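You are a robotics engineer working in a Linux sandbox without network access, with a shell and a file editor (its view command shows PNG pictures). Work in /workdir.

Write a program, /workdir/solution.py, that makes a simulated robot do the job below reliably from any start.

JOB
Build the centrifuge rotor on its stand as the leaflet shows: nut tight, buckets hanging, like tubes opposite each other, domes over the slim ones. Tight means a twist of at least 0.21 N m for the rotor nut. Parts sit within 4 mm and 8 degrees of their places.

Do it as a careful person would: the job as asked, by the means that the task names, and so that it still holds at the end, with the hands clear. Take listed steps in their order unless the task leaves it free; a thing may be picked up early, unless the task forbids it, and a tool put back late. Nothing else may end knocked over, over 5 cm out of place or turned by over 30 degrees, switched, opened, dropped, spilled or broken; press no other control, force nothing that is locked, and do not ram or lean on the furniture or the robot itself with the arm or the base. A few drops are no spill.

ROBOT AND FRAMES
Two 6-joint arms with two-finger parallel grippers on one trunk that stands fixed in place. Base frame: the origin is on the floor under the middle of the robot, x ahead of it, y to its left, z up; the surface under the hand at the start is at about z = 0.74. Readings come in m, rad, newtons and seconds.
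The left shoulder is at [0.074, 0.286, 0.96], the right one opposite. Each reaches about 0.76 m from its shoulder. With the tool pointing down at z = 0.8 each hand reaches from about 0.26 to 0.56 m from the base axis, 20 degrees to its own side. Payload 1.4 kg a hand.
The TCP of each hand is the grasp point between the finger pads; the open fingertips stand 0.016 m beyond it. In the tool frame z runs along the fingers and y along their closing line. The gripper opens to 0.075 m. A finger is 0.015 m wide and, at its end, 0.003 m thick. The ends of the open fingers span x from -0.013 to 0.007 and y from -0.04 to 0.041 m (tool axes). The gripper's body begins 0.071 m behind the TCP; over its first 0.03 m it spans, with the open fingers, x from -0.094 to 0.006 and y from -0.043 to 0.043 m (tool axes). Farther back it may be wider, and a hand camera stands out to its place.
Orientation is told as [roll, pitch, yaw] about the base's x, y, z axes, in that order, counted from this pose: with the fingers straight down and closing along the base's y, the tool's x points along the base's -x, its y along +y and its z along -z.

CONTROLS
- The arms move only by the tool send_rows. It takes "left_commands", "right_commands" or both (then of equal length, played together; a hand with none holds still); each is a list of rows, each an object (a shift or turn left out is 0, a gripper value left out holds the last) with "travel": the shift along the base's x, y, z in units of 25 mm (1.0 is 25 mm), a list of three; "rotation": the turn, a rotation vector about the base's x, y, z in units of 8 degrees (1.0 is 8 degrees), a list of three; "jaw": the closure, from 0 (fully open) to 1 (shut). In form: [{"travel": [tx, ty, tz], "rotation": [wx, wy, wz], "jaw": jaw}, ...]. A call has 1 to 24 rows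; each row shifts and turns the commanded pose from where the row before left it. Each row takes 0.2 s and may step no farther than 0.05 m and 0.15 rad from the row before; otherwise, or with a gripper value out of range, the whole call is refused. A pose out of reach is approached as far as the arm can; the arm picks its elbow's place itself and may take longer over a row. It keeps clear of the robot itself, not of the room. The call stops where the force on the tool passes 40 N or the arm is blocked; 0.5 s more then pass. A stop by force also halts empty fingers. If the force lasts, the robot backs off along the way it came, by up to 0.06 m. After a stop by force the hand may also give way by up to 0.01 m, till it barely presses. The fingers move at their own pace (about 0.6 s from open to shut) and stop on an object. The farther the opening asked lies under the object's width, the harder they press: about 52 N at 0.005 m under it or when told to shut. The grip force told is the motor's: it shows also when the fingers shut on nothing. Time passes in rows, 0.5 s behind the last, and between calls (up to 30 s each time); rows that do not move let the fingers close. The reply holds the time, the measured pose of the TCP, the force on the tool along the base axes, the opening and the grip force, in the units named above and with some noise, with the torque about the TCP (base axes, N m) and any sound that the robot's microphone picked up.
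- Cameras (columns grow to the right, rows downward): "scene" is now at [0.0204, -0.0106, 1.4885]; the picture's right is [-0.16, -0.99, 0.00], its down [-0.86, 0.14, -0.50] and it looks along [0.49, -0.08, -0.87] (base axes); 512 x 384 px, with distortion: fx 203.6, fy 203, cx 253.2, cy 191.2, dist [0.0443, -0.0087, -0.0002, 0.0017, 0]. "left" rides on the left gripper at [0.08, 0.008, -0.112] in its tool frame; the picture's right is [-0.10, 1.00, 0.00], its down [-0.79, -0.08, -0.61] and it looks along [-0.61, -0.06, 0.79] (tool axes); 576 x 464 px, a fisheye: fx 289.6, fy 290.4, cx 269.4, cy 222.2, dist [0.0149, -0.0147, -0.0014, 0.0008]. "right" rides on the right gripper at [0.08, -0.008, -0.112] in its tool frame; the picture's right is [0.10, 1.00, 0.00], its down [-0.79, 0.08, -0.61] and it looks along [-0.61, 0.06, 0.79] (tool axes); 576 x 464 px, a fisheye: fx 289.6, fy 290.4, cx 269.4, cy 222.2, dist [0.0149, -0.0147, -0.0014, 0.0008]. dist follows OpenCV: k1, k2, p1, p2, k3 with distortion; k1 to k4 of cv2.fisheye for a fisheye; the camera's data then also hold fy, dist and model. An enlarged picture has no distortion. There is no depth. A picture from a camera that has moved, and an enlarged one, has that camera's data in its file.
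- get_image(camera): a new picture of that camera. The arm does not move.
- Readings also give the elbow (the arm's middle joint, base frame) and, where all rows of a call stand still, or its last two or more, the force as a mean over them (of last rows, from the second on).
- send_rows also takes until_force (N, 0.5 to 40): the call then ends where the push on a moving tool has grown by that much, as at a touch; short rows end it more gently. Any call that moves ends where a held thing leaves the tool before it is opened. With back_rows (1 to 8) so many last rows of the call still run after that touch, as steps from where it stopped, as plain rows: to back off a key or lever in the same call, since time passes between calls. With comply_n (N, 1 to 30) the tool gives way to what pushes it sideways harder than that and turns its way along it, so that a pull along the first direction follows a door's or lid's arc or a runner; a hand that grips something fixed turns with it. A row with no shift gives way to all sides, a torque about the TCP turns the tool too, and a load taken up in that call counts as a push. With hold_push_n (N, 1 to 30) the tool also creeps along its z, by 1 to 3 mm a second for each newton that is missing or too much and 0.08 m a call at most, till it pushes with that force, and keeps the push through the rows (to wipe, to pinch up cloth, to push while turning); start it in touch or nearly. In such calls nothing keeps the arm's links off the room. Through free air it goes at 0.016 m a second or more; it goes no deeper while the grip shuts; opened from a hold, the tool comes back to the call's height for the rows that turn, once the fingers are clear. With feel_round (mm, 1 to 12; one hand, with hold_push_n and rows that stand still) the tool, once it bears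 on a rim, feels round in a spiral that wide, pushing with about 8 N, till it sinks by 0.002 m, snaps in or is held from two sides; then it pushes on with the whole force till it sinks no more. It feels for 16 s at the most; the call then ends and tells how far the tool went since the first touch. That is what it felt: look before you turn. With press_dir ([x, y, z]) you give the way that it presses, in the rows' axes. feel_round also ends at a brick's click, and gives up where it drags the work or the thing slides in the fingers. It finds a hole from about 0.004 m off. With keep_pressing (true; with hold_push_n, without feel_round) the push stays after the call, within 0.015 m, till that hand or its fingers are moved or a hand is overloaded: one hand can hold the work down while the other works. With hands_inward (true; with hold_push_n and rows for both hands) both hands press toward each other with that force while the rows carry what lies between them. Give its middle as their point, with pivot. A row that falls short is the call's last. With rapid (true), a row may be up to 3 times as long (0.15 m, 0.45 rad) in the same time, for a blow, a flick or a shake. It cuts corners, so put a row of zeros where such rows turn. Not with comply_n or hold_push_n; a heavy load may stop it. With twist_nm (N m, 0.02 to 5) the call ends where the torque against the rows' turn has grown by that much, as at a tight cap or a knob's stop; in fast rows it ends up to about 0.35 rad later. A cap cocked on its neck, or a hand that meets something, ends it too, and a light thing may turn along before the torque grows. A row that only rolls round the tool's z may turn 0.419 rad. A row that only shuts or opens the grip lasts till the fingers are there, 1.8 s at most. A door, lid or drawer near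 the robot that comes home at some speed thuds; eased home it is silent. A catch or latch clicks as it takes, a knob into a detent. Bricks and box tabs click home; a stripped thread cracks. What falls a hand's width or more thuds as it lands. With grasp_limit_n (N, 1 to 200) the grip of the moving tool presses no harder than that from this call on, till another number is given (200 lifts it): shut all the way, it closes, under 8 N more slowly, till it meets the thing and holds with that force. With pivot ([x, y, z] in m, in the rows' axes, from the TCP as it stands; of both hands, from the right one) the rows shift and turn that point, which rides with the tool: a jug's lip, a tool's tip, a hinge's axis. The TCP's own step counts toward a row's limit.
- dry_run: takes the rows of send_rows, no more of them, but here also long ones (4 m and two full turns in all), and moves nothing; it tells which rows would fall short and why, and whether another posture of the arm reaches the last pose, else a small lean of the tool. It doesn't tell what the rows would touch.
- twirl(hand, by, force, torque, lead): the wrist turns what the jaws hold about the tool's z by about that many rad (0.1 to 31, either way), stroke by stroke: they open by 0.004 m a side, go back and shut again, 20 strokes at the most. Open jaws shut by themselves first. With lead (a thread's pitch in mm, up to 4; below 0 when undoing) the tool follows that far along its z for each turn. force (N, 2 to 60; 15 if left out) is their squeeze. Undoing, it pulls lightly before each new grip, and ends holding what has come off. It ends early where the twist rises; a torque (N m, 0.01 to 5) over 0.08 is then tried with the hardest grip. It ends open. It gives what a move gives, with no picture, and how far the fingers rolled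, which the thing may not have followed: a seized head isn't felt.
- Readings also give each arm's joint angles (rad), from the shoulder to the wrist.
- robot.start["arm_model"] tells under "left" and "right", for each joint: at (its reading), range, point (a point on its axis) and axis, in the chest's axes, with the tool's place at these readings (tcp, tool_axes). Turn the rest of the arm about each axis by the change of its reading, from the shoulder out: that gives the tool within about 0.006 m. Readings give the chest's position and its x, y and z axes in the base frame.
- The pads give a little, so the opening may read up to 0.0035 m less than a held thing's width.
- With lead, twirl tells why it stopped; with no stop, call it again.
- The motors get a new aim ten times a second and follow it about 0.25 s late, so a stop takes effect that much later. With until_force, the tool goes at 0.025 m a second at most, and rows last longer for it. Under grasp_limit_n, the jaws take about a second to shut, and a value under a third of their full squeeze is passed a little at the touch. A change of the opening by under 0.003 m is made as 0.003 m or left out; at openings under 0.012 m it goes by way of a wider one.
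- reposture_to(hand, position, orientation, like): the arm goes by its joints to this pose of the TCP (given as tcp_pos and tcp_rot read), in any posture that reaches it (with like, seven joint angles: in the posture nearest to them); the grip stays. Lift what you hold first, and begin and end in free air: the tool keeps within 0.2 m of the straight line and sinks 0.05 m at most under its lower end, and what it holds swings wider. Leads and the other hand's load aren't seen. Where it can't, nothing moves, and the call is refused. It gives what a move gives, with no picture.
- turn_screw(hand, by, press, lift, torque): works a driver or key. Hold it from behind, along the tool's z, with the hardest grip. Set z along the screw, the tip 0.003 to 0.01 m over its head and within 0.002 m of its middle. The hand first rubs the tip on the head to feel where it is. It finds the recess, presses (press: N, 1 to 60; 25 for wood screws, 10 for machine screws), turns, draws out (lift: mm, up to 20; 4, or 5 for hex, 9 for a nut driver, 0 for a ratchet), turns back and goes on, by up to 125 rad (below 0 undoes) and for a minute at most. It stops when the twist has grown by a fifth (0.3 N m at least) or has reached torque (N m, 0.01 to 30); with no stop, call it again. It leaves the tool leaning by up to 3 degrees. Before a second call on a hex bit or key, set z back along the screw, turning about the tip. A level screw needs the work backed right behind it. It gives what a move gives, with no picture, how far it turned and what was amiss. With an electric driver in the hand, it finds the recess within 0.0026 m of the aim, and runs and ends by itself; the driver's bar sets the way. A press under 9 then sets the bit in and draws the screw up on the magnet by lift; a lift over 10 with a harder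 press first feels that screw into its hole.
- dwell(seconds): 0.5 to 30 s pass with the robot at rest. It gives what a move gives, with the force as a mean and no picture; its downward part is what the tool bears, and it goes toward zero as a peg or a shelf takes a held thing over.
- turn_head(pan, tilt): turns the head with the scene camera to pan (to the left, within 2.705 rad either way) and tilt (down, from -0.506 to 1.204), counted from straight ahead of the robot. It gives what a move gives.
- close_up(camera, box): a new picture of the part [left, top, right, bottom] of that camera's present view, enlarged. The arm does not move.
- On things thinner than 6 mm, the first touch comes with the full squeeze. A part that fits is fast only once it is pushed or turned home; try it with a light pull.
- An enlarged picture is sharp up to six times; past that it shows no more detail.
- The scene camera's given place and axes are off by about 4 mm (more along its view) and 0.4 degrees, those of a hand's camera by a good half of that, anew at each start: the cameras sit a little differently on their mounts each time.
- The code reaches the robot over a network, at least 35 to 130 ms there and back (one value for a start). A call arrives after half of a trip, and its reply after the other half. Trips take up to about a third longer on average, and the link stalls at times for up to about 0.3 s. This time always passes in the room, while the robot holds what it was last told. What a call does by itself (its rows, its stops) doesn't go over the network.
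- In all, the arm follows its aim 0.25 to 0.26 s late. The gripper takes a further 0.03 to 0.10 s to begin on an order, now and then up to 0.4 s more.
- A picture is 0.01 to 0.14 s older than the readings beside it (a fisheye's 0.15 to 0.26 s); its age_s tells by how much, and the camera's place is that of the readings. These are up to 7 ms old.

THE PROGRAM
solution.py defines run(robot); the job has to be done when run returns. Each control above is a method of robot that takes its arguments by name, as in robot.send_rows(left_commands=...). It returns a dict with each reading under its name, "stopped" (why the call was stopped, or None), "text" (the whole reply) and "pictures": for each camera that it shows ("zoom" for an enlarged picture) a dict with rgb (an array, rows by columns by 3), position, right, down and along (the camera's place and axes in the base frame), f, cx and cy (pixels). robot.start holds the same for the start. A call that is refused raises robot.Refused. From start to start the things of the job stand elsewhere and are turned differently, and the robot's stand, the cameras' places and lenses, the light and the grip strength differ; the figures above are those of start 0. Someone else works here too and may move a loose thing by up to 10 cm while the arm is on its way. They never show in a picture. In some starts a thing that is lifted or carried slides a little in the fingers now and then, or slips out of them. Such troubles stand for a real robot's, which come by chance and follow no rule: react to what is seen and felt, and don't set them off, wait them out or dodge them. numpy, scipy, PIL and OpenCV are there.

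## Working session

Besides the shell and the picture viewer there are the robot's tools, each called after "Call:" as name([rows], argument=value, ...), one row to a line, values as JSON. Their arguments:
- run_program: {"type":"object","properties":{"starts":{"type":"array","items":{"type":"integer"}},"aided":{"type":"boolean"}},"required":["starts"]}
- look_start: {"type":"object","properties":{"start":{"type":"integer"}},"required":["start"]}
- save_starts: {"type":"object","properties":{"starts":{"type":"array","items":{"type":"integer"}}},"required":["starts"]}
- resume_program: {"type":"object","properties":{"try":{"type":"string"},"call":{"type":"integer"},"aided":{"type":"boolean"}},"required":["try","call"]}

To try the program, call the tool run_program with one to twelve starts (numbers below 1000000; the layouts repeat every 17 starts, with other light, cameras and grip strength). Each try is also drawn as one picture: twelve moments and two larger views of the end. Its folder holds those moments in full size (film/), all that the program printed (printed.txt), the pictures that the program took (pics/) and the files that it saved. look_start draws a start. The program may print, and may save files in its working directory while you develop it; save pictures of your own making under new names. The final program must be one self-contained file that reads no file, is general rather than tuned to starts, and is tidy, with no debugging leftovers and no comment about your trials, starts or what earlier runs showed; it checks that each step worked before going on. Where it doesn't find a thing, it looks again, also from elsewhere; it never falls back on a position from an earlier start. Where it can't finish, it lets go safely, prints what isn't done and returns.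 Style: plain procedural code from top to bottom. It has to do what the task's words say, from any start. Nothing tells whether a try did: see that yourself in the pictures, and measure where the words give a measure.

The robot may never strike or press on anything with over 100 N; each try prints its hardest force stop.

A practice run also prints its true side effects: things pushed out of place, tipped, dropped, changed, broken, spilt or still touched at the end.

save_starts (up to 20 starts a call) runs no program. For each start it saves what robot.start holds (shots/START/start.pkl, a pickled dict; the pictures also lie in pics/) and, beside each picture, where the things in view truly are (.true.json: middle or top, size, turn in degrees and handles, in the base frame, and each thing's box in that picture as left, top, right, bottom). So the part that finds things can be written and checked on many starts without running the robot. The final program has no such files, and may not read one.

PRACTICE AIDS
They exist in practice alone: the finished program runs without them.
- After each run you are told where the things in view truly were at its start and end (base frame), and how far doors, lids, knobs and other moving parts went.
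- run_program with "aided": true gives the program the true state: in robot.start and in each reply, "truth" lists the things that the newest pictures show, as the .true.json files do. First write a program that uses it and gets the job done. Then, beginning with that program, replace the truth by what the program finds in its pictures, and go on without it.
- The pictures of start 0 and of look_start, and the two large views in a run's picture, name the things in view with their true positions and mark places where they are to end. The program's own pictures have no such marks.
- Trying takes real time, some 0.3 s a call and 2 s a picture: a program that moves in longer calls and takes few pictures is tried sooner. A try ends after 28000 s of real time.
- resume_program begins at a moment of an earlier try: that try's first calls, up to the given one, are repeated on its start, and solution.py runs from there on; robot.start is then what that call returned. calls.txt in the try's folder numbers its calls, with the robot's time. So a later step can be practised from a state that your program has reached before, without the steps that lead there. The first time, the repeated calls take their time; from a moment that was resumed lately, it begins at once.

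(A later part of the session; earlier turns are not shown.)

```bash
cd /workdir; ls; wc -l src/*.py
```

```text
__pycache__
lib.py
main.py
pics
runs
shots
solution.py
src
src_022
start0
tools
view
  154 src/a_base.py
  141 src/b_shapes.py
  471 src/c_vision.py
  142 src/d_motion.py
  108 src/e_plan.py
  369 src/f_steps.py
   81 src/z_run.py
 1466 total
```

```bash
cd /workdir; cat src/a_base.py src/b_shapes.py
```

```text
"""Builds the swing-out rotor on its stand, guided by the two hand cameras."""
import time

import cv2
import numpy as np
from scipy.linalg import block_diag
from scipy.spatial.transform import Rotation

MM = 0.001
DEG = np.pi / 180
TABLE = 0.74
UP = np.array([0.0, 0.0, 1.0])
FINGERS_DOWN = np.diag([-1.0, 1.0, -1.0])
SIGN = {'left': 1, 'right': -1}
OVERHEAD = 0.022  # room kept over things on the way
TIGHT = 0.38  # N m on the nut: well over what is asked, well under what turns the stand
MATCH = 0.45  # share of a thing's edges that a picture must show for the thing to count as seen

# The robot, its last readings, the things it knows of and their joint covariance.
world = {}


# ---------------------------------------------------------------- poses

def rotation(vector):
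    return Rotation.from_rotvec(vector).as_matrix()


def frame(position, axes=np.eye(3)):
    """A 4 x 4 pose, or a stack of them."""
    position, axes = np.asarray(position, float), np.asarray(axes)
    pose = np.zeros(np.broadcast_shapes(position.shape[:-1], axes.shape[:-2]) + (4, 4))
    pose[..., :3, :3], pose[..., :3, 3], pose[..., 3, 3] = axes, position, 1
    return pose


def turned(angle):
    return rotation(np.multiply.outer(angle, UP))


def tool_axes(tilt, heading):
    """Fingers leaning from straight down toward the heading, closing on a level line."""
    return turned(heading) @ rotation(np.multiply.outer(tilt, [0, -1, 0])) @ FINGERS_DOWN


def nudged(pose, twist):
    """The pose shifted by twist[:3] and turned about its own origin by twist[3:]."""
    return frame(pose[:3, 3] + twist[:3], rotation(twist[3:]) @ pose[:3, :3])


def twist_between(start, goal):
    turn = Rotation.from_matrix(goal[:3, :3] @ start[:3, :3].T).as_rotvec()
    return np.r_[goal[:3, 3] - start[:3, 3], turn]


def raised(pose, height):
    return frame(pose[..., :3, 3] + height * UP, pose[..., :3, :3])


def placed(pose, points):
    return points @ np.swapaxes(pose[..., :3, :3], -1, -2) + pose[..., None, :3, 3]


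def yaw_of(pose):
    return np.arctan2(pose[1, 0] - pose[0, 1], pose[0, 0] + pose[1, 1])


def unit(vectors):
    return vectors / np.maximum(np.linalg.norm(vectors, axis=-1, keepdims=True), 1e-12)


def wrapped(angle, period=2 * np.pi):
    return (angle + period / 2) % period - period / 2


# ---------------------------------------------------------------- the arms

def posture(side, pose):
    """Points and axes of the six joints at a tool pose, and the room left to the arm's limits (about rad)."""
    upper, fore = 0.264, 0.2523
    base = np.array([0.06, 0.3 * SIGN[side], 0.96])
    along = pose[..., :3, 2]
    wrist = pose[..., :3, 3] - 0.044 * pose[..., :3, 0] - 0.1663 * along
    out = unit((wrist - base) * [1, 1, 0])
    across = np.cross(UP, out)
    sideways = (along * across).sum(-1)
    drop = unit(along - sideways[..., None] * across)
    shoulder, knuckle = base + 0.02 * out, wrist - 0.074 * drop
    far, high = ((knuckle - shoulder) * out).sum(-1), (knuckle - shoulder)[..., 2]
    span = np.hypot(far, high)
    bend = np.arccos(np.clip((span ** 2 - upper ** 2 - fore ** 2) / (2 * upper * fore), -1, 1))
    lean = np.arctan2(far, high) - np.arctan2(fore * np.sin(bend), upper + fore * np.cos(bend))
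    elbow = shoulder + upper * (np.sin(lean)[..., None] * out + np.cos(lean)[..., None] * UP)
    pitch = np.arctan2((drop * out).sum(-1), drop[..., 2]) % (2 * np.pi) - lean - bend - 0.2402
    swing = np.cross(across, drop)
    roll = np.arccos(np.clip((swing * pose[..., :3, 0]).sum(-1), -1, 1))
    camera = pose[..., :3, 3] + 0.087 * pose[..., :3, 0] - 0.121 * along
    off_trunk = np.maximum(camera[..., 0] - 0.177, camera[..., 2] - 0.878)
    room = np.min([8 * (0.51 - span), 15 * off_trunk, 2.9 - bend, 1.53 + lean, 1.53 - abs(pitch),
                   1.5 - np.arcsin(np.minimum(abs(sideways), 1)), 2.05 - roll], axis=0)
    return [base, shoulder, elbow, knuckle, wrist, wrist], [UP, across, across, across, swing, along], room


# Spread of what parts the true tool from its readings: joint offsets, sag under gravity, shift and
# turn of the arm's base, of the tool, and a rest that belongs to the present posture alone.
ARM_SPREAD = np.r_[np.array([1, 1, 1, 3, 1.5, 2]) * DEG, [0.025] * 3,
                   np.repeat([20 * MM, 0.4 * DEG, 3 * MM, 0.5 * DEG, 1.0 * MM, 0.15 * DEG], 3)]
ARM_SIZE = len(ARM_SPREAD)
ARM_SLOT = {'left': slice(0, ARM_SIZE), 'right': slice(ARM_SIZE, 2 * ARM_SIZE)}


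def error_basis(side, reading):
    """How each of an arm's error terms moves the tool at this reading (6 x ARM_SIZE)."""
    points, axes, _ = posture(side, reading)
    turns = np.array([np.r_[np.cross(axis, reading[:3, 3] - point), axis]
                      for point, axis in zip(points + points[:1] * 3, axes + list(np.eye(3)))]).T
    sag = -turns[:, 1:4] * turns[2, 1:4]
    return np.hstack([turns[:, :6], sag, np.eye(6, 3), turns[:, 6:], np.kron(np.eye(2), reading[:3, :3]), np.eye(6)])


def arm_covariance(side):
    """Before any picture: the error terms may be large, but together they shift the tool by little."""
    cov = np.diag(ARM_SPREAD ** 2)
    shift = error_basis(side, frame([0.38, 0.2 * SIGN[side], 0.92], tool_axes(0.3, 0)))[:3]
    return cov - cov @ shift.T @ np.linalg.solve(shift @ cov @ shift.T + (7 * MM) ** 2 * np.eye(3), shift @ cov)


def true_pose(side, reading):
    return nudged(reading, error_basis(side, reading) @ world['errors'][ARM_SLOT[side]])


def reading_for(side, pose):
    """The reading at which the tool truly has this pose."""
    reading = pose
    for _ in range(4):
        reading = nudged(reading, twist_between(true_pose(side, reading), pose))
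    return reading


def note(reply):
    world['reply'] = reply
    for side in SIGN:
        axes = Rotation.from_euler('xyz', reply[side + '_tcp_rot']).as_matrix() @ FINGERS_DOWN
        world['reading'][side] = frame(reply[side + '_tcp_pos'] + axes @ world['bias'][side], axes)


def tool_now(side):
    return true_pose(side, world['reading'][side])


def opening(side):
    return world['reply'][side + '_grip_width']


# ---------------------------------------------------------------- shapes of the parts (mm, from the foot's middle)

def line(start, end, gap=3.5):
    """Points on a straight edge, each followed by its direction."""
    start, end = np.array(start, float), np.array(end, float)
    count = max(2, round(np.linalg.norm(end - start) / gap))
    share = 0.06 + 0.88 * (np.arange(count) + 0.5) / count
    return np.c_[(start + share[:, None] * (end - start)) * MM, np.tile(unit(end - start), (count, 1))]


def ring(radius, height, gap=3.5):
    angle = np.linspace(0, 2 * np.pi, max(12, round(2 * np.pi * radius / gap)), endpoint=False)
    x, y = np.cos(angle), np.sin(angle)
    return np.c_[radius * MM * x, radius * MM * y, height * MM + 0 * x, -y, x, 0 * x]


def outline(eye, radius, foot, top, gap=3.5):
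    """The two sides of an upright cylinder as the eye sees them."""
    sides = [np.zeros((0, 6))]
    for sign in (1, -1) if np.hypot(*eye[:2]) > 1.3 * radius * MM else ():
        angle = np.arctan2(eye[1], eye[0]) + sign * np.arccos(radius * MM / np.hypot(*eye[:2]))
        rim = radius * np.array([np.cos(angle), np.sin(angle), 0])
        sides.append(line(rim + foot * UP, rim + top * UP, gap))
    return np.vstack(sides)


def moved(pose, edges):
    return np.c_[placed(pose, edges[:, :3]), edges[:, 3:] @ pose[:3, :3].T]


def copies(edges, matrices):
    return np.vstack([moved(frame([0, 0, 0], matrix), np.vstack(edges)) for matrix in matrices])


def patch(toward, sideways, heights):
    """Points (toward the camera, sideways, up) where a part is tried for its colour."""
    return np.array([[x, y, z] for x in toward for y in sideways for z in heights]) * MM


def shape(radius, height, edges, walls, boxes=(), keys=(), period=0, marks=(), clear=None, pins=()):
    """walls: upright cylinders (radius, foot, top). boxes: pairs of opposite corners. pins: poses of trunnion pins.

    keys are the edges that tell the part's turn, which repeats with the period.
    marks pair a colour with points that have it; the clear points do not have the first of these colours.
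    """
    return dict(radius=radius * MM, height=height * MM, edges=np.vstack(edges), walls=np.reshape(walls, (-1, 3)) * MM,
                boxes=np.sort(np.reshape(boxes, (-1, 2, 3)), axis=1) * MM, keys=np.reshape(keys, (-1, 6)),
                period=period, marks=marks, clear=clear, pins=pins)


QUARTERS = [turned(k * np.pi / 2) for k in range(4)]
EIGHTHS = QUARTERS + [quarter @ np.diag([1, -1, 1]) for quarter in QUARTERS]


def stand_shape():
    square = [line([8, 8, 85], [8, 8, 109.5], 2), line([8, -8, 109.5], [8, 8, 109.5], 2),
              line([8, -8, 84.8], [8, 8, 84.8], 2), line([6, -6, 112.7], [6, 6, 112.7], 2)]
    return shape(59.5, 129, [ring(59.5, 0.3, 6), ring(59.5, 19.2, 6), ring(17.9, 19.5), ring(17.8, 84.7)],
                 [(59.5, 0, 19.2), (17.9, 19.5, 84.7), (4, 113, 128.5)],
                 [[-8, -8, 85], [8, 8, 109.5], [-6, -6, 109.5], [6, 6, 112.7]], copies(square, QUARTERS), np.pi / 2,
                 [('teal', np.r_[patch([-12, 12], [-52, -40, 40, 52], [20]), patch([35, 50], [-20, 0, 20], [20])])],
                 np.r_[patch([0], [-70, 70], [10]), patch([70], [0], [0])])


def yoke_shape():
    inner, outer, top = 28.1, 36.65, 17.7
    arm = []
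    for y in (inner, outer):
        arm += [line([outer, y, top], [65.8, y, top], 6), line([outer, y, 0], [91.7, y, 0], 6),
                line([69.3, y, 7.8], [80.3, y, 7.8], 5), line([69.3, y, 7.8], [69.3, y, 14]), line([80.3, y, 7.8], [80.3, y, 14]),
                line([84, y, top], [91.7, y, top]), line([91.7, y, 0], [91.7, y, top], 6)]
    arm += [line([x, inner, z], [x, outer, z]) for x, z in ((91.7, top), (91.7, 0), (84, top), (65.8, top))]
    arm += [line([outer, 0, z], [outer, inner, z], 6) for z in (0, top)] + [line([8.3, 0, 29.8], [8.3, 8.3, 29.8])]
    blocks = np.array([[[start, inner, 0], [end, outer, z]] for start, end, z in
                       ((outer, 66, top), (66, 69.3, 14), (69.3, 80.3, 7.8), (80.3, 84, 14), (84, 91.7, top))])
    boxes = np.vstack([[[[-outer, -outer, 0], [outer, outer, top]]]] + [blocks @ matrix.T for matrix in EIGHTHS])
    return shape(99, 30, [ring(20.9, 29.8)], [(20.9, top, 29.8)], boxes, copies(arm, EIGHTHS), np.pi / 2,
                 [('slate', np.r_[ring(34, 18, 12), ring(18, 30, 9)][:, :3])], ring(115, 0, 40)[:, :3])


def bucket_shape():
    pins = [frame([0, 0, 67.75 * MM], rotation([turn, 0, 0])) for turn in (-np.pi / 2, np.pi / 2)]
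    keys = np.vstack([moved(pin, np.r_[ring(4, 39, 1.3), ring(4.6, 26.9, 1.8), ring(8.8, 24.7, 3)]) for pin in pins])
    return shape(24.9, 87.8, [ring(24.9, 87.8, 5), ring(23, 87.8, 1.8), ring(23.7, 3.3, 3)], [(24.9, 6, 87.8), (22, 0, 6)],
                 [[-3.7, -38.5, 64], [3.7, 38.5, 71.5]], keys, np.pi,
                 [('shade', ring(16, 88, 8)[:, :3]), ('grey', patch([22], [-14, 0, 14], [10, 30, 50]))],
                 ring(30, 88, 14)[:, :3], pins)


def adapter_shape(bore, colour):
    marks = np.r_[patch([15], [-15, 0, 15], [6, 30, 55, 80]), ring(19, 95, 15)[:, :3]]
    return shape(21.2, 94.7, [ring(21.25, 94.7), ring(bore, 94.7), ring(20.2, 0.5)], [(21.2, 3, 94.7)], marks=[(colour, marks)],
                 clear=np.r_[patch([0], [-28, 28], [15, 80]), patch([30], [0], [0]), patch([-30], [0], [95])])


def tube_shape(cap, body, colour):
    return shape(cap, 117.3, [ring(cap, 117.3, 2.5), ring(cap, 106.6, 2.5)], [(cap, 106.6, 117.3), (body, 20, 106.6)],
                 marks=[(colour, np.r_[ring(0.6 * cap, 117), ring(0.6 * cap, 111)][:, :3]),
                        ('orange', patch([22], [-25, -12, 0, 12, 25], [30, 50]))],
                 clear=np.r_[patch([0], [-cap - 6, cap + 6], [113]), patch([body], [0], [85, 95]), patch([-cap - 8], [0], [120])])


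def nut_shape():
    return shape(15.4, 18.9, [ring(15.45, 18.9, 2), ring(15.4, 4.7, 2), ring(4.2, 18.9, 2)], [(15.35, 4.7, 18.9)],
                 marks=[('red', ring(11, 17)[:, :3])], clear=ring(25, 11, 12)[:, :3])


def dome_shape():
    return shape(28.6, 60.2, [ring(28.6, 1.2), ring(28.6, 8.3), ring(25.5, 55.8, 8), ring(21.9, 60.2)], [(28.6, 1, 8.3), (25.5, 8.3, 56)],
                 marks=[('smoke', np.r_[ring(18, 58, 9)[:, :3], patch([18], [-14, 0, 14], [20, 35])])],
                 clear=np.r_[patch([0], [-33, 33], [20, 50]), patch([36], [0], [0]), patch([-34], [0], [58])])


# A finger from the tip back: tool z, tool x of the edge away from the camera, thickness.
FINGER = np.array([[16, -4.5, 2.5], [0, -17, 4.9], [-10, -23, 6.8], [-20, -30, 10], [-30, -36, 14.5],
                   [-40, -43, 18.6], [-50, -53, 23.5]])


def fingers_shape():
    """The outline of the wide-open fingers as their own camera sees it, in the tool frame."""
    inner = [[x, 37.5, z] for z, x, _ in FINGER[:6]]
    outer = [[6, 37.5 + thickness, z] for z, _, thickness in FINGER[:6]]
    edges = [line(a, b, 2) for path in (inner, outer) for a, b in zip(path, path[1:])]
    return shape(0, 0, [copies(edges, EIGHTHS[::4])], [])


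SHAPES = {'fingers': fingers_shape(), 'stand': stand_shape(), 'yoke': yoke_shape(), 'nut': nut_shape(),
          'bucket': bucket_shape(), 'dome': dome_shape(),
          'yellow adapter': adapter_shape(10.25, 'yellow'), 'blue adapter': adapter_shape(16.4, 'blue'),
          'slim tube': tube_shape(10.7, 7.9, 'yellow'), 'wide tube': tube_shape(17.05, 13.85, 'blue')}
COUNTS = {'stand': 1, 'blue adapter': 2, 'yellow adapter': 2, 'yoke': 1, 'dome': 2, 'nut': 1, 'bucket': 4,
          'wide tube': 2, 'slim tube': 2}

# Least and most (brightness, red over green, blue over green), as logarithms against the table's own colour.
COLOURS = {'teal': ((-2, -0.7, 0.08), (0.3, -0.29, 0.29)), 'blue': ((-2.5, -1, 0.26), (0.2, -0.12, 1)),
           'yellow': ((-2, 0.03, -2.5), (0.4, 0.27, -0.38)), 'red': ((-2, 0.45, -0.22), (0.3, 2.5, 0.3)),
           'orange': ((-2, 0.3, -1.2), (0.2, 0.95, -0.24)),
           'slate': ((-1.6, -0.11, 0.055), (-0.15, 0.01, 0.24)), 'smoke': ((-1.2, -0.28, 0.05), (0.1, -0.1, 0.22)),
           'shade': ((-2.5, -0.11, 0.035), (-0.3, 0.03, 0.22)), 'grey': ((-0.9, -0.06, -0.04), (-0.03, 0.03, 0.05))}
```

```bash
cd /workdir; cat src/c_vision.py
```

```text
# ---------------------------------------------------------------- what is known of the things

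def add_thing(kind, pose, spread, hand=None):
    """Starts to track a thing. Its pose is in the base frame, or in the tool's while a hand has it."""
    size = len(world['cov'])
    world['cov'] = np.pad(world['cov'], (0, 6))
    thing = dict(SHAPES[kind], kind=kind, slot=slice(size, size + 6), mounted=False, keyed=False)
    world['things'].append(thing)
    set_pose(thing, pose, spread, hand)
    return thing


def set_pose(thing, pose, spread, hand=None):
    """Forgets where a thing was, and expects it within the spread of this pose."""
    world['cov'][thing['slot']] = world['cov'][:, thing['slot']] = 0
    thing.update(pose=pose, hand=hand, match=None, doubt=np.zeros(6))
    doubt(thing, spread)


def doubt(thing, spread):
    """Allows for a thing having moved: (sideways, up, tilt, turn) in mm and degrees."""
    sideways, up, tilt, turn = spread
    sigma = np.array([sideways * MM, sideways * MM, up * MM, tilt * DEG, tilt * DEG, turn * DEG])
    thing['doubt'] = np.hypot(thing['doubt'], sigma)
    world['cov'][thing['slot'], thing['slot']] += own_covariance(thing, sigma)


def own_covariance(thing, sigma):
    axes = np.kron(np.eye(2), thing['pose'][:3, :3])
    return axes * sigma ** 2 @ axes.T


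def forget(thing):
    world['things'] = [other for other in world['things'] if other is not thing]


def known(thing):
    return any(other is thing for other in world['things'])


def of_kind(kind, mounted=None):
    return [thing for thing in world['things'] if thing['kind'] == kind and mounted in (None, thing['mounted'])]


def snapshot():
    return world['errors'].copy(), world['cov'].copy(), [(thing, dict(thing)) for thing in world['things']]


def restore(state):
    world.update(errors=state[0], cov=state[1], things=[thing for thing, _ in state[2]])
    for thing, contents in state[2]:
        thing.update(contents)


def pose_of(thing, tool):
    return tool @ thing['pose'] if thing['hand'] else thing['pose']


def loosen_arm(side, reading):
    """Lets the posture's own error fade as the arm moves on."""
    step = twist_between(world['looked from'][side], reading)
    kept = np.exp(-0.02 - np.linalg.norm(step[:3]) / 0.25 - np.linalg.norm(step[3:]) / 1.2) ** 0.5
    rest = np.arange(ARM_SLOT[side].stop - 6, ARM_SLOT[side].stop)
    world['errors'][rest] *= kept
    world['cov'][rest] *= kept
    world['cov'][:, rest] *= kept
    world['cov'][rest, rest] += (1 - kept ** 2) * ARM_SPREAD[-6:] ** 2
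    world['looked from'][side] = reading
    for thing in world['things']:
        if not thing['hand']:
            world['cov'][thing['slot'], thing['slot']] += np.diag([1, 1, 0.1, 0, 0, 0]) * (1 - kept) * MM ** 2


# ---------------------------------------------------------------- pictures

def camera_pose(picture):
    axes = np.c_[picture['right'], picture['down'], picture['along']]
    return frame(picture['position'], Rotation.from_matrix(axes).as_matrix())


def project(picture, camera, points):
    """Pixels of points; those behind the camera land far outside the picture."""
    x, y, z = np.moveaxis((points - camera[:3, 3]) @ camera[:3, :3], -1, 0)
    if 'dist' in picture:
        radius = np.maximum(np.hypot(x, y), 1e-9)
        angle = np.arctan2(radius, z)
        scale = angle * np.polyval(np.r_[picture['dist'][::-1], 1], np.minimum(angle, 1.2) ** 2) / radius
    else:
        scale = 1 / np.maximum(z, 1e-4)
    return np.stack([picture['f'] * x * scale + picture['cx'], picture.get('fy', picture['f']) * y * scale + picture['cy']], -1)


def lookup(image, pixels):
    return cv2.remap(image, pixels.astype(np.float32), None, cv2.INTER_LINEAR)


def free_of_gripper(side, picture):
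    """1 where the picture shows the room, 0 on the own gripper and in the lens's dark corners."""
    rows, columns = picture['rgb'].shape[:2]
    free = np.zeros((rows, columns), np.uint8)
    free[3:-3, 3:-3] = 1
    if 'dist' in picture:
        y, x = np.ogrid[:rows, :columns]
        free[np.hypot(x - picture['cx'], y - picture['cy']) > 1.03 * picture['f']] = 0
    half = opening(side) / MM / 2
    slices = [[[[x, sign * y, z] for x in (far - 1.5, 7) for y in (half - 1, half + thickness + 1.5)]
               for z, far, thickness in np.vstack([FINGER[0] + [1, 0, 0], FINGER[1:], [-70, -80, 16]])] for sign in (1, -1)]
    solids = [a + b for finger in slices for a, b in zip(finger, finger[1:])]
    solids += [[[x, y, z] for x in (-94, 8) for y in (-50, 0, 50) for z in (-58, -110)]]
    for solid in solids:
        pixels = project(picture, world['mount'][side], placed(world['fingers'][side]['pose'], np.array(solid) * MM))
        cv2.fillConvexPoly(free, cv2.convexHull(np.clip(pixels, -9000, 9000).round().astype(np.int32)), 0)
    return free.astype(np.float32)


def prepare(side, picture):
    """Adds the tool's reading, the gradients and the fields of edge direction at three blurs."""
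    picture = dict(picture, side=side, reading=camera_pose(picture) @ np.linalg.inv(world['mount'][side]))
    picture['smooth'] = cv2.GaussianBlur(picture['rgb'].astype(np.float32), (0, 0), 1.0)
    level = cv2.blur(cv2.blur(picture['smooth'].mean(2), (15, 15)), (15, 15))[..., None] + 20
    gx, gy = (cv2.Sobel(picture['smooth'], cv2.CV_32F, dx, 1 - dx, scale=1 / 8) / level for dx in (1, 0))
    picture.update(gx=gx, gy=gy, free=free_of_gripper(side, picture))
    gx, gy = gx - cv2.blur(gx, (13, 13)), gy - cv2.blur(gy, (13, 13))
    xx, xy, yy = (cv2.transform(a * b, np.ones((1, 3))) for a, b in ((gx, gx), (gx, gy), (gy, gy)))
    strength = np.sqrt(xx + yy) + 1e-6
    weight = (strength / (cv2.dilate(strength, np.ones((7, 7))) + 0.012)) ** 3
    if not world['fingers'][side]['doubt'].any():
        weight *= picture['free']
    field = np.dstack([xx - yy, 2 * xy]) * (weight / strength ** 2)[..., None]
    picture['fields'] = [cv2.GaussianBlur(field, (0, 0), blur) * np.hypot(1, blur) for blur in (4, 2, 0.8)]
    return picture


def viewpoint(picture):
    """The true poses of the tool and its camera, as far as they are known."""
    tool = true_pose(picture['side'], picture['reading'])
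    return tool, tool @ world['mount'][picture['side']]


def hidden(points, eye, thing, pose):
    """Which points the thing's solids hide from the eye."""
    inside = 0.5 * MM
    start = (points - pose[:3, 3]) @ pose[:3, :3]
    ray = (eye - points) @ pose[:3, :3] + 1e-9
    radius, foot, top = thing['walls'].T[:, :, None]
    a, b = (ray[:, :2] ** 2).sum(1), (start[:, :2] * ray[:, :2]).sum(1)
    half = np.sqrt(np.maximum(b * b - a * ((start[:, :2] ** 2).sum(1) - (radius - inside) ** 2), 0))
    levels = np.sort([(foot + inside - start[:, 2]) / ray[:, 2], (top - inside - start[:, 2]) / ray[:, 2]], axis=0)
    behind = np.maximum((-b - half) / a, levels[0]).clip(0) < np.minimum((half - b) / a, levels[1]).clip(None, 1)
    low, high = (thing['boxes'][:, None, 0] + inside - start) / ray, (thing['boxes'][:, None, 1] - inside - start) / ray
    boxed = np.minimum(low, high).max(2).clip(0) < np.maximum(low, high).min(2).clip(None, 1)
    return behind.any(0) | boxed.any(0)


def contour(thing, pose, eye, keys_only):
    """A thing's own edges and the outlines of its walls, without those that it hides itself."""
    local = (eye - pose[:3, 3]) @ pose[:3, :3]
    pins = [moved(pin, outline((local - pin[:3, 3]) @ pin[:3, :3], 4.55, 27, 38.5, 1.2)) for pin in thing['pins']]
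    edges = np.vstack([thing['keys']] + pins)
    if not keys_only:
        keys = [edges[::2 if pins else 1]] if thing['keyed'] else []
        edges = np.vstack([thing['edges']] + [outline(local, *wall) for wall in thing['walls'] / MM] + keys)
    return edges[~hidden(placed(pose, edges[:, :3]), eye, thing, pose)]


def visible_edges(picture, thing, keys_only=False):
    tool, camera = viewpoint(picture)
    pose, eye = pose_of(thing, tool), camera[:3, 3]
    edges = contour(thing, pose, eye, keys_only)
    points = placed(pose, edges[:, :3])
    pixels = project(picture, camera, points)
    shown = lookup(picture['free'], pixels[None])[0] > 0.9
    if thing['kind'] == 'fingers':
        shown = ((pixels > 3) & (pixels < np.array(picture['free'].shape[::-1]) - 3)).all(1) & (opening(picture['side']) > 0.0745)
    if thing['kind'].endswith('tube') and not thing['hand']:
        shown &= points[:, 2] > TABLE + 0.065
    for other in world['things']:
        if other['slot'] != thing['slot'] and other['hand'] in (None, picture['side']) and shown.any():
            shown[shown] = ~hidden(points[shown], eye, other, pose_of(other, tool))
    return edges[shown]


def linearised(picture, thing, edges):
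    """Pixels and normals of a thing's edges, and how the pixels move with the thing and with the arm's errors."""
    tool, camera = viewpoint(picture)
    pose = pose_of(thing, tool)
    points = placed(pose, edges[:, :3])
    pixels = project(picture, camera, points)
    slope = np.stack([project(picture, camera, points + step) - pixels for step in 1e-5 * np.eye(3)], 1) / 1e-5
    normals = unit(np.einsum('nk,nkp->np', edges[:, 3:] @ pose[:3, :3].T, slope))[:, ::-1] * [1, -1]
    slope = slope.transpose(0, 2, 1)
    own = np.concatenate([slope, np.cross((points - pose[:3, 3])[:, None], slope)], 2)
    if thing['hand']:
        return pixels, normals, own @ np.kron(np.eye(2), tool[:3, :3]), np.zeros((len(edges), 2, ARM_SIZE))
    arm = -np.concatenate([slope, np.cross((points - tool[:3, 3])[:, None], slope)], 2)
    return pixels, normals, own, arm @ error_basis(picture['side'], picture['reading'])


def facing(normals):
    """Edge directions in the form of the picture's fields."""
    return np.c_[normals[:, 0] ** 2 - normals[:, 1] ** 2, 2 * normals[:, 0] * normals[:, 1]].astype(np.float32)


def best_shift(picture, pixels, normals, slopes, covariance):
    """Searches widely for the change of state that lays the edges best on the picture's."""
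    rng = np.random.default_rng(0)
    some = rng.permutation(len(pixels))[:240]
    pixels, normals, slopes = pixels[some], normals[some], slopes[some]
    variance, axes = np.linalg.eigh(covariance)
    root = axes * np.sqrt(variance.clip(0))
    _, sizes, modes = np.linalg.svd(np.einsum('np,npk->nk', normals, slopes) @ root / np.sqrt(len(some)), full_matrices=False)
    modes = root @ modes[:6][sizes[:6] > 0.5].T
    if not modes.size:
        return np.zeros(len(root))
    moves = (slopes @ modes).astype(np.float32)
    tries = rng.normal(size=(1500, modes.shape[1])) * rng.uniform(0.3, 1.4, (1500, 1))
    for level, jitter in ((0, 3.0), (0, 2.0), (1, 1.2), (2, 0.6), (2, 0)):
        found = lookup(picture['fields'][level], pixels + np.tensordot(tries.astype(np.float32), moves, (1, 2)))
        score = found.reshape(len(tries), -1) @ facing(normals).ravel() / len(some) - 0.004 * (tries ** 2).sum(1)
        best = tries[np.argsort(-score)[:25]]
        tries = np.repeat(best, 16, 0)
        tries = np.vstack([best, tries + rng.normal(size=tries.shape) * np.minimum(jitter / sizes[:modes.shape[1]], 0.6)])
    return modes @ tries[0]


def gradients(picture, pixels, normals, steps):
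    """The picture's gradient across and along each edge, at these steps along its normal."""
    probes = pixels[:, None] + normals[:, None] * steps[:, None]
    gx, gy = lookup(picture['gx'], probes), lookup(picture['gy'], probes)
    nx, ny = normals.T[:, :, None, None]
    return np.linalg.norm(gx * nx + gy * ny, axis=2), np.linalg.norm(gy * nx - gx * ny, axis=2)


def edge_offsets(picture, pixels, normals, window):
    """How far along each normal the picture has a fitting edge, and whether it has one."""
    steps = np.arange(-np.ceil(window) - 0.5, np.ceil(window) + 0.6, 0.5)
    across, along = gradients(picture, pixels, normals, steps)
    before, here, after = across[:, :-2], across[:, 1:-1], across[:, 2:]
    peaks = (here > before) & (here >= after) & (here > 2.2 * along[:, 1:-1]) & (here > 0.012)
    score = peaks * np.sqrt(here) * np.exp(-0.5 * (steps[1:-1] / (0.6 * window)) ** 2)
    best = np.arange(len(pixels)), score.argmax(1)
    between = (before[best] - after[best]) / np.minimum(before[best] - 2 * here[best] + after[best], -1e-9)
    return steps[1:-1][best[1]] + 0.25 * between.clip(-1, 1), score[best] > 0


def shift_state(before, change):
    errors, poses = before
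    world['errors'] = errors + change[:len(errors)]
    for thing, pose in poses:
        thing['pose'] = nudged(pose, change[thing['slot']])


def in_view(picture, things):
    views = [(thing, visible_edges(picture, thing)) for thing in things if thing['hand'] in (None, picture['side'])]
    return [(thing, edges) for thing, edges in views if len(edges) >= 16]


def fit(picture, things):
    """Lays the things' edges on the picture's: an iterated Kalman step on their poses and the arm's errors.

    Each thing's 'match' becomes the share of its edges that were found, or None if it is not in view.
    """
    arm, cov = ARM_SLOT[picture['side']], world['cov']
    before = world['errors'].copy(), [(thing, thing['pose']) for thing in world['things']]
    change = np.zeros(len(cov))
    views = in_view(picture, things)
    steady = [(thing, edges) for thing, edges in views if not thing['hand'] and not thing['doubt'].any()]
    if steady:
        parts = [linearised(picture, thing, edges) for thing, edges in steady]
        slopes = [np.zeros((len(part[0]), 2, len(cov))) for part in parts]
        for (thing, _), part, slope in zip(steady, parts, slopes):
            slope[..., thing['slot']], slope[..., arm] = part[2:]
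        change = best_shift(picture, np.vstack([p[0] for p in parts]), np.vstack([p[1] for p in parts]), np.vstack(slopes), cov)
        shift_state(before, change)
    for thing, edges in views:
        if thing['doubt'].any():
            spread = own_covariance(thing, thing['doubt'])
            change[thing['slot']] += best_shift(picture, *linearised(picture, thing, edges)[:3], spread)
    shift_state(before, change)
    for thing in things:
        thing['match'] = None
    views = in_view(picture, [thing for thing, _ in views])
    for window in (4, 3, 2, 2, 2, 1.5):
        information, pull = np.zeros_like(cov), np.zeros(len(cov))
        for thing, edges in views:
            pixels, normals, own, by_arm = linearised(picture, thing, edges)
            slope = np.einsum('np,npk->nk', normals, np.concatenate([own, by_arm], 2))
            per_mm = np.linalg.norm(slope[:, :3], axis=1) * MM
            scale = max(1, 0.35 * np.median(per_mm))
            offsets, found = edge_offsets(picture, pixels, normals, window * scale)
            thing['match'] = np.mean(found & (abs(offsets) < 1.5 * scale))
            if window < 3 and thing['match'] < MATCH:
                continue
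            weight = found / (1 + (2.5 * offsets / window / scale) ** 2) / (0.4 ** 2 + (0.15 * per_mm) ** 2) / (1 + len(edges) / 30)
            slots = np.r_[thing['slot'], arm]
            information[np.ix_(slots, slots)] += slope.T * weight @ slope
            pull[slots] += slope.T @ (weight * offsets)
        after = np.linalg.solve(np.eye(len(cov)) + cov @ information, cov)
        change = after @ (pull + information @ change)
        shift_state(before, change)
    world['cov'] = (after + after.T) / 2
    for thing, _ in views:
        if thing['match'] >= MATCH:
            thing['doubt'] = np.zeros(6)


def key_score(picture, thing, edges, slack):
    """How well a thing's keys lie on the picture's edges when all may shift together by the slack (pixels)."""
    shifts = np.stack(np.meshgrid(*[np.arange(-slack, slack + 1)] * 2), -1).reshape(-1, 1, 2)
    pixels, normals, _, _ = linearised(picture, thing, edges)
    return (lookup(picture['fields'][2], pixels + shifts) * facing(normals)).sum((1, 2)).max()


def pin_score(picture, thing, edges, slack):
    """The same for the faint pins, which count only for what they show beyond the plain wall below them."""
    strengths = []
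    for drop in (0, 22, 34):
        pixels, normals, _, _ = linearised(picture, thing, edges - np.r_[drop * MM * UP, 0, 0, 0])
        across, along = gradients(picture, pixels, normals, np.arange(-slack, slack + 1))
        strength = (across - 1.5 * along).max(1).clip(0)
        strengths.append(strength / (strength + 0.01))
    return (strengths[0] - np.maximum(*strengths[1:])).sum()


def find_turn(picture, thing, slack=2):
    """Tries the turns of a thing that has keys, finely round a known one, and takes the best if it stands out."""
    angles = np.arange(-30, 31) * DEG if thing['keyed'] else np.arange(0, thing['period'], 2.5 * DEG)
    trials = [dict(thing, pose=thing['pose'] @ frame([0, 0, 0], turned(angle))) for angle in angles]
    views = [(trial, visible_edges(picture, trial, keys_only=True)) for trial in trials]
    score = pin_score if thing['pins'] else key_score
    scores = np.array([score(picture, *view, slack) / np.sqrt(len(view[1])) if len(view[1]) > 8 else 0 for view in views])
    others = scores[abs(wrapped(angles - angles[scores.argmax()], thing['period'])) > 14 * DEG]
    if scores.max() > (max(1.3 * others.max(), 1.2) if thing['pins'] else 0):
        thing.update(pose=trials[scores.argmax()]['pose'], keyed=True)
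        doubt(thing, (0, 0, 0, 2 + slack / 2))


def colour_masks(picture):
    """For each colour, where the picture has it outside the things that are known."""
    tool, camera = viewpoint(picture)
    table = np.stack(np.meshgrid(np.arange(0.3, 0.6, 0.01), np.arange(-0.5, 0.45, 0.01), [TABLE]), -1)[:, :, 0]
    pixels = project(picture, camera, table)
    shades = lookup(picture['smooth'], pixels)[lookup(picture['free'], pixels) > 0.9]
    if len(shades) < 50:
        shades = picture['smooth'][picture['free'] > 0]
    white = np.median(shades[shades.sum(1) >= np.median(shades.sum(1))], axis=0)
    tint = np.log((picture['smooth'] + 8) / (white + 8)) @ np.float32([[1 / 3, 1, 0], [1 / 3, -1, -1], [1 / 3, 0, 1]])
    return {name: cv2.inRange(tint, *limits) / np.float32(255) * picture['free'] for name, limits in COLOURS.items()}


def unexplained(picture):
    tool, camera = viewpoint(picture)
    left = picture['free'].copy()
    for thing in world['things']:
        if seen(thing) and thing['hand'] in (None, picture['side']):
            for radius, foot, top in thing['walls'] / MM:
                rims = np.r_[ring(radius, foot), ring(radius, top)][:, :3]
                pixels = project(picture, camera, placed(pose_of(thing, tool), rims))
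                cv2.fillConvexPoly(left, cv2.convexHull(np.clip(pixels, -9000, 9000).round().astype(np.int32)), 0)
    return left


def colour_score(picture, masks, left, part, places):
    """How well the colours agree with the part standing at each of the places: 1 at best."""
    camera = viewpoint(picture)[1]
    poses = frame(places, turned(np.arctan2(*(camera[:3, 3] - places).T[1::-1])))
    shares = [lookup(masks[colour] * left, project(picture, camera, placed(poses, points))).mean(1)
              for colour, points in part['marks'] + [(part['marks'][0][0], part['clear'])]]
    return np.minimum(shares[0], 2 * shares[-2]) - 0.8 * shares[-1]


def room_for(kind, places):
    """Whether a part could stand at each of the places without overlapping a known one."""
    free = np.ones(len(places), bool)
    for other in world['things']:
        if not other['hand'] and not other['mounted']:
            least = min(SHAPES[kind]['radius'], 0.04) + min(other['radius'], 0.04) - 6 * MM
            free &= np.linalg.norm(places[:, :2] - other['pose'][:2, 3], axis=1) > least
    return free


def likely_places(picture, masks, left, kind):
    """Places on the table where the colours speak for a thing of this kind, the best first."""
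    part, camera = SHAPES[kind], viewpoint(picture)[1]
    colour, points = part['marks'][0]
    foot = TABLE + (4 * MM if kind.endswith('tube') else 0)
    places = np.stack(np.meshgrid(np.arange(0.2, 0.78, 0.005), np.arange(-0.64, 0.55, 0.005), [foot]), -1).reshape(-1, 3)
    places = places[(np.linalg.norm(places - camera[:3, 3], axis=1) < 0.55) & room_for(kind, places)]
    pixels = project(picture, camera, places + points[:, 2].mean() * UP)
    places = places[lookup(cv2.blur(masks[colour] * left, (25, 25)), pixels[None])[0] > 0.05]
    score = colour_score(picture, masks, left, part, places) if len(places) else np.zeros(1)
    best = []
    while len(best) < 5 and score.max() > 0.6:
        best.append(places[score.argmax()])
        score[np.linalg.norm(places - best[-1], axis=1) < 0.03] = 0
    return best


def discover(picture):
    """Looks for the things that are still missing, by colour, and keeps those whose edges fit."""
    masks = colour_masks(picture)
    for kind, count in COUNTS.items():
        left = unexplained(picture)
        for place in likely_places(picture, masks, left, kind) if len(of_kind(kind)) < count else []:
            if len(of_kind(kind)) == count or not room_for(kind, place[None])[0]:
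                continue
            before = snapshot()
            thing = add_thing(kind, frame(place), (5, 0.5, 1.5, 0) if kind.endswith('tube') else (5, 0.2, 0.1, 0))
            world['cov'][thing['slot'], thing['slot']] += own_covariance(thing, np.array([0.05, 0.05, 0, 0, 0, 0]))
            if kind == 'yoke':
                find_turn(picture, thing, slack=6)
            fit(picture, [thing])
            place = thing['pose'][None, :3, 3]
            if (thing['match'] or 0) > MATCH + 0.1 and colour_score(picture, masks, left, thing, place)[0] > 0.6:
                left = unexplained(picture)
            else:
                restore(before)


def look(side, focus=None, radius=0.075):
    """Takes a picture, of everything or enlarged on a ball round the focus, and fits the known things to it."""
    time.sleep(0.3)
    lens, camera = world['lens'][side], tool_now(side) @ world['mount'][side]
    half = np.inf if focus is None else lens['f'] * np.arctan(radius / np.linalg.norm(focus - camera[:3, 3]))
    if half > 190:
        picture = world['robot'].get_image(camera=side)['pictures'][side]
    else:
        middle = np.clip(project(lens, camera, focus), half, lens['size'] - half)
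        picture = world['robot'].close_up(camera=side, box=np.r_[middle - half, middle + half].tolist())['pictures']['zoom']
    if world['fingers'][side]['doubt'].any():
        fit(prepare(side, picture), [world['fingers'][side]])
    picture = prepare(side, picture)
    world['bias'][side] += 0.15 * (np.linalg.inv(world['reading'][side]) @ picture['reading'])[:3, 3]
    world['reading'][side] = picture['reading']
    loosen_arm(side, picture['reading'])
    fit(picture, world['things'])
    return picture


def look_again(picture, thing, spread):
    """Searches a picture more widely for a thing that fits it poorly, and keeps the better fit."""
    before, match = snapshot(), thing['match'] or 0
    if match < 0.62:
        doubt(thing, spread)
        fit(picture, [thing])
        if (thing['match'] or 0) < max(match + 0.1, MATCH + 0.1):
            restore(before)


def look_at(side, thing, spread):
    """An enlarged look at one thing, which may have moved by the spread."""
    picture = look(side, point_on(thing, 700 * thing['height']), max(0.08, 1.15 * thing['radius']))
    look_again(picture, thing, spread)
    return picture


def missed(thing):
    """Whether the last picture should have shown a thing and did not."""
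    return thing['match'] is not None and thing['match'] < MATCH


def seen(thing):
    return thing['match'] is not None and thing['match'] >= MATCH


def point_on(thing, height):
    """The point of a thing's axis at this height (mm) over its foot."""
    pose = tool_now(thing['hand']) @ thing['pose'] if thing['hand'] else thing['pose']
    return pose[:3, 3] + height * MM * pose[:3, 2]
```

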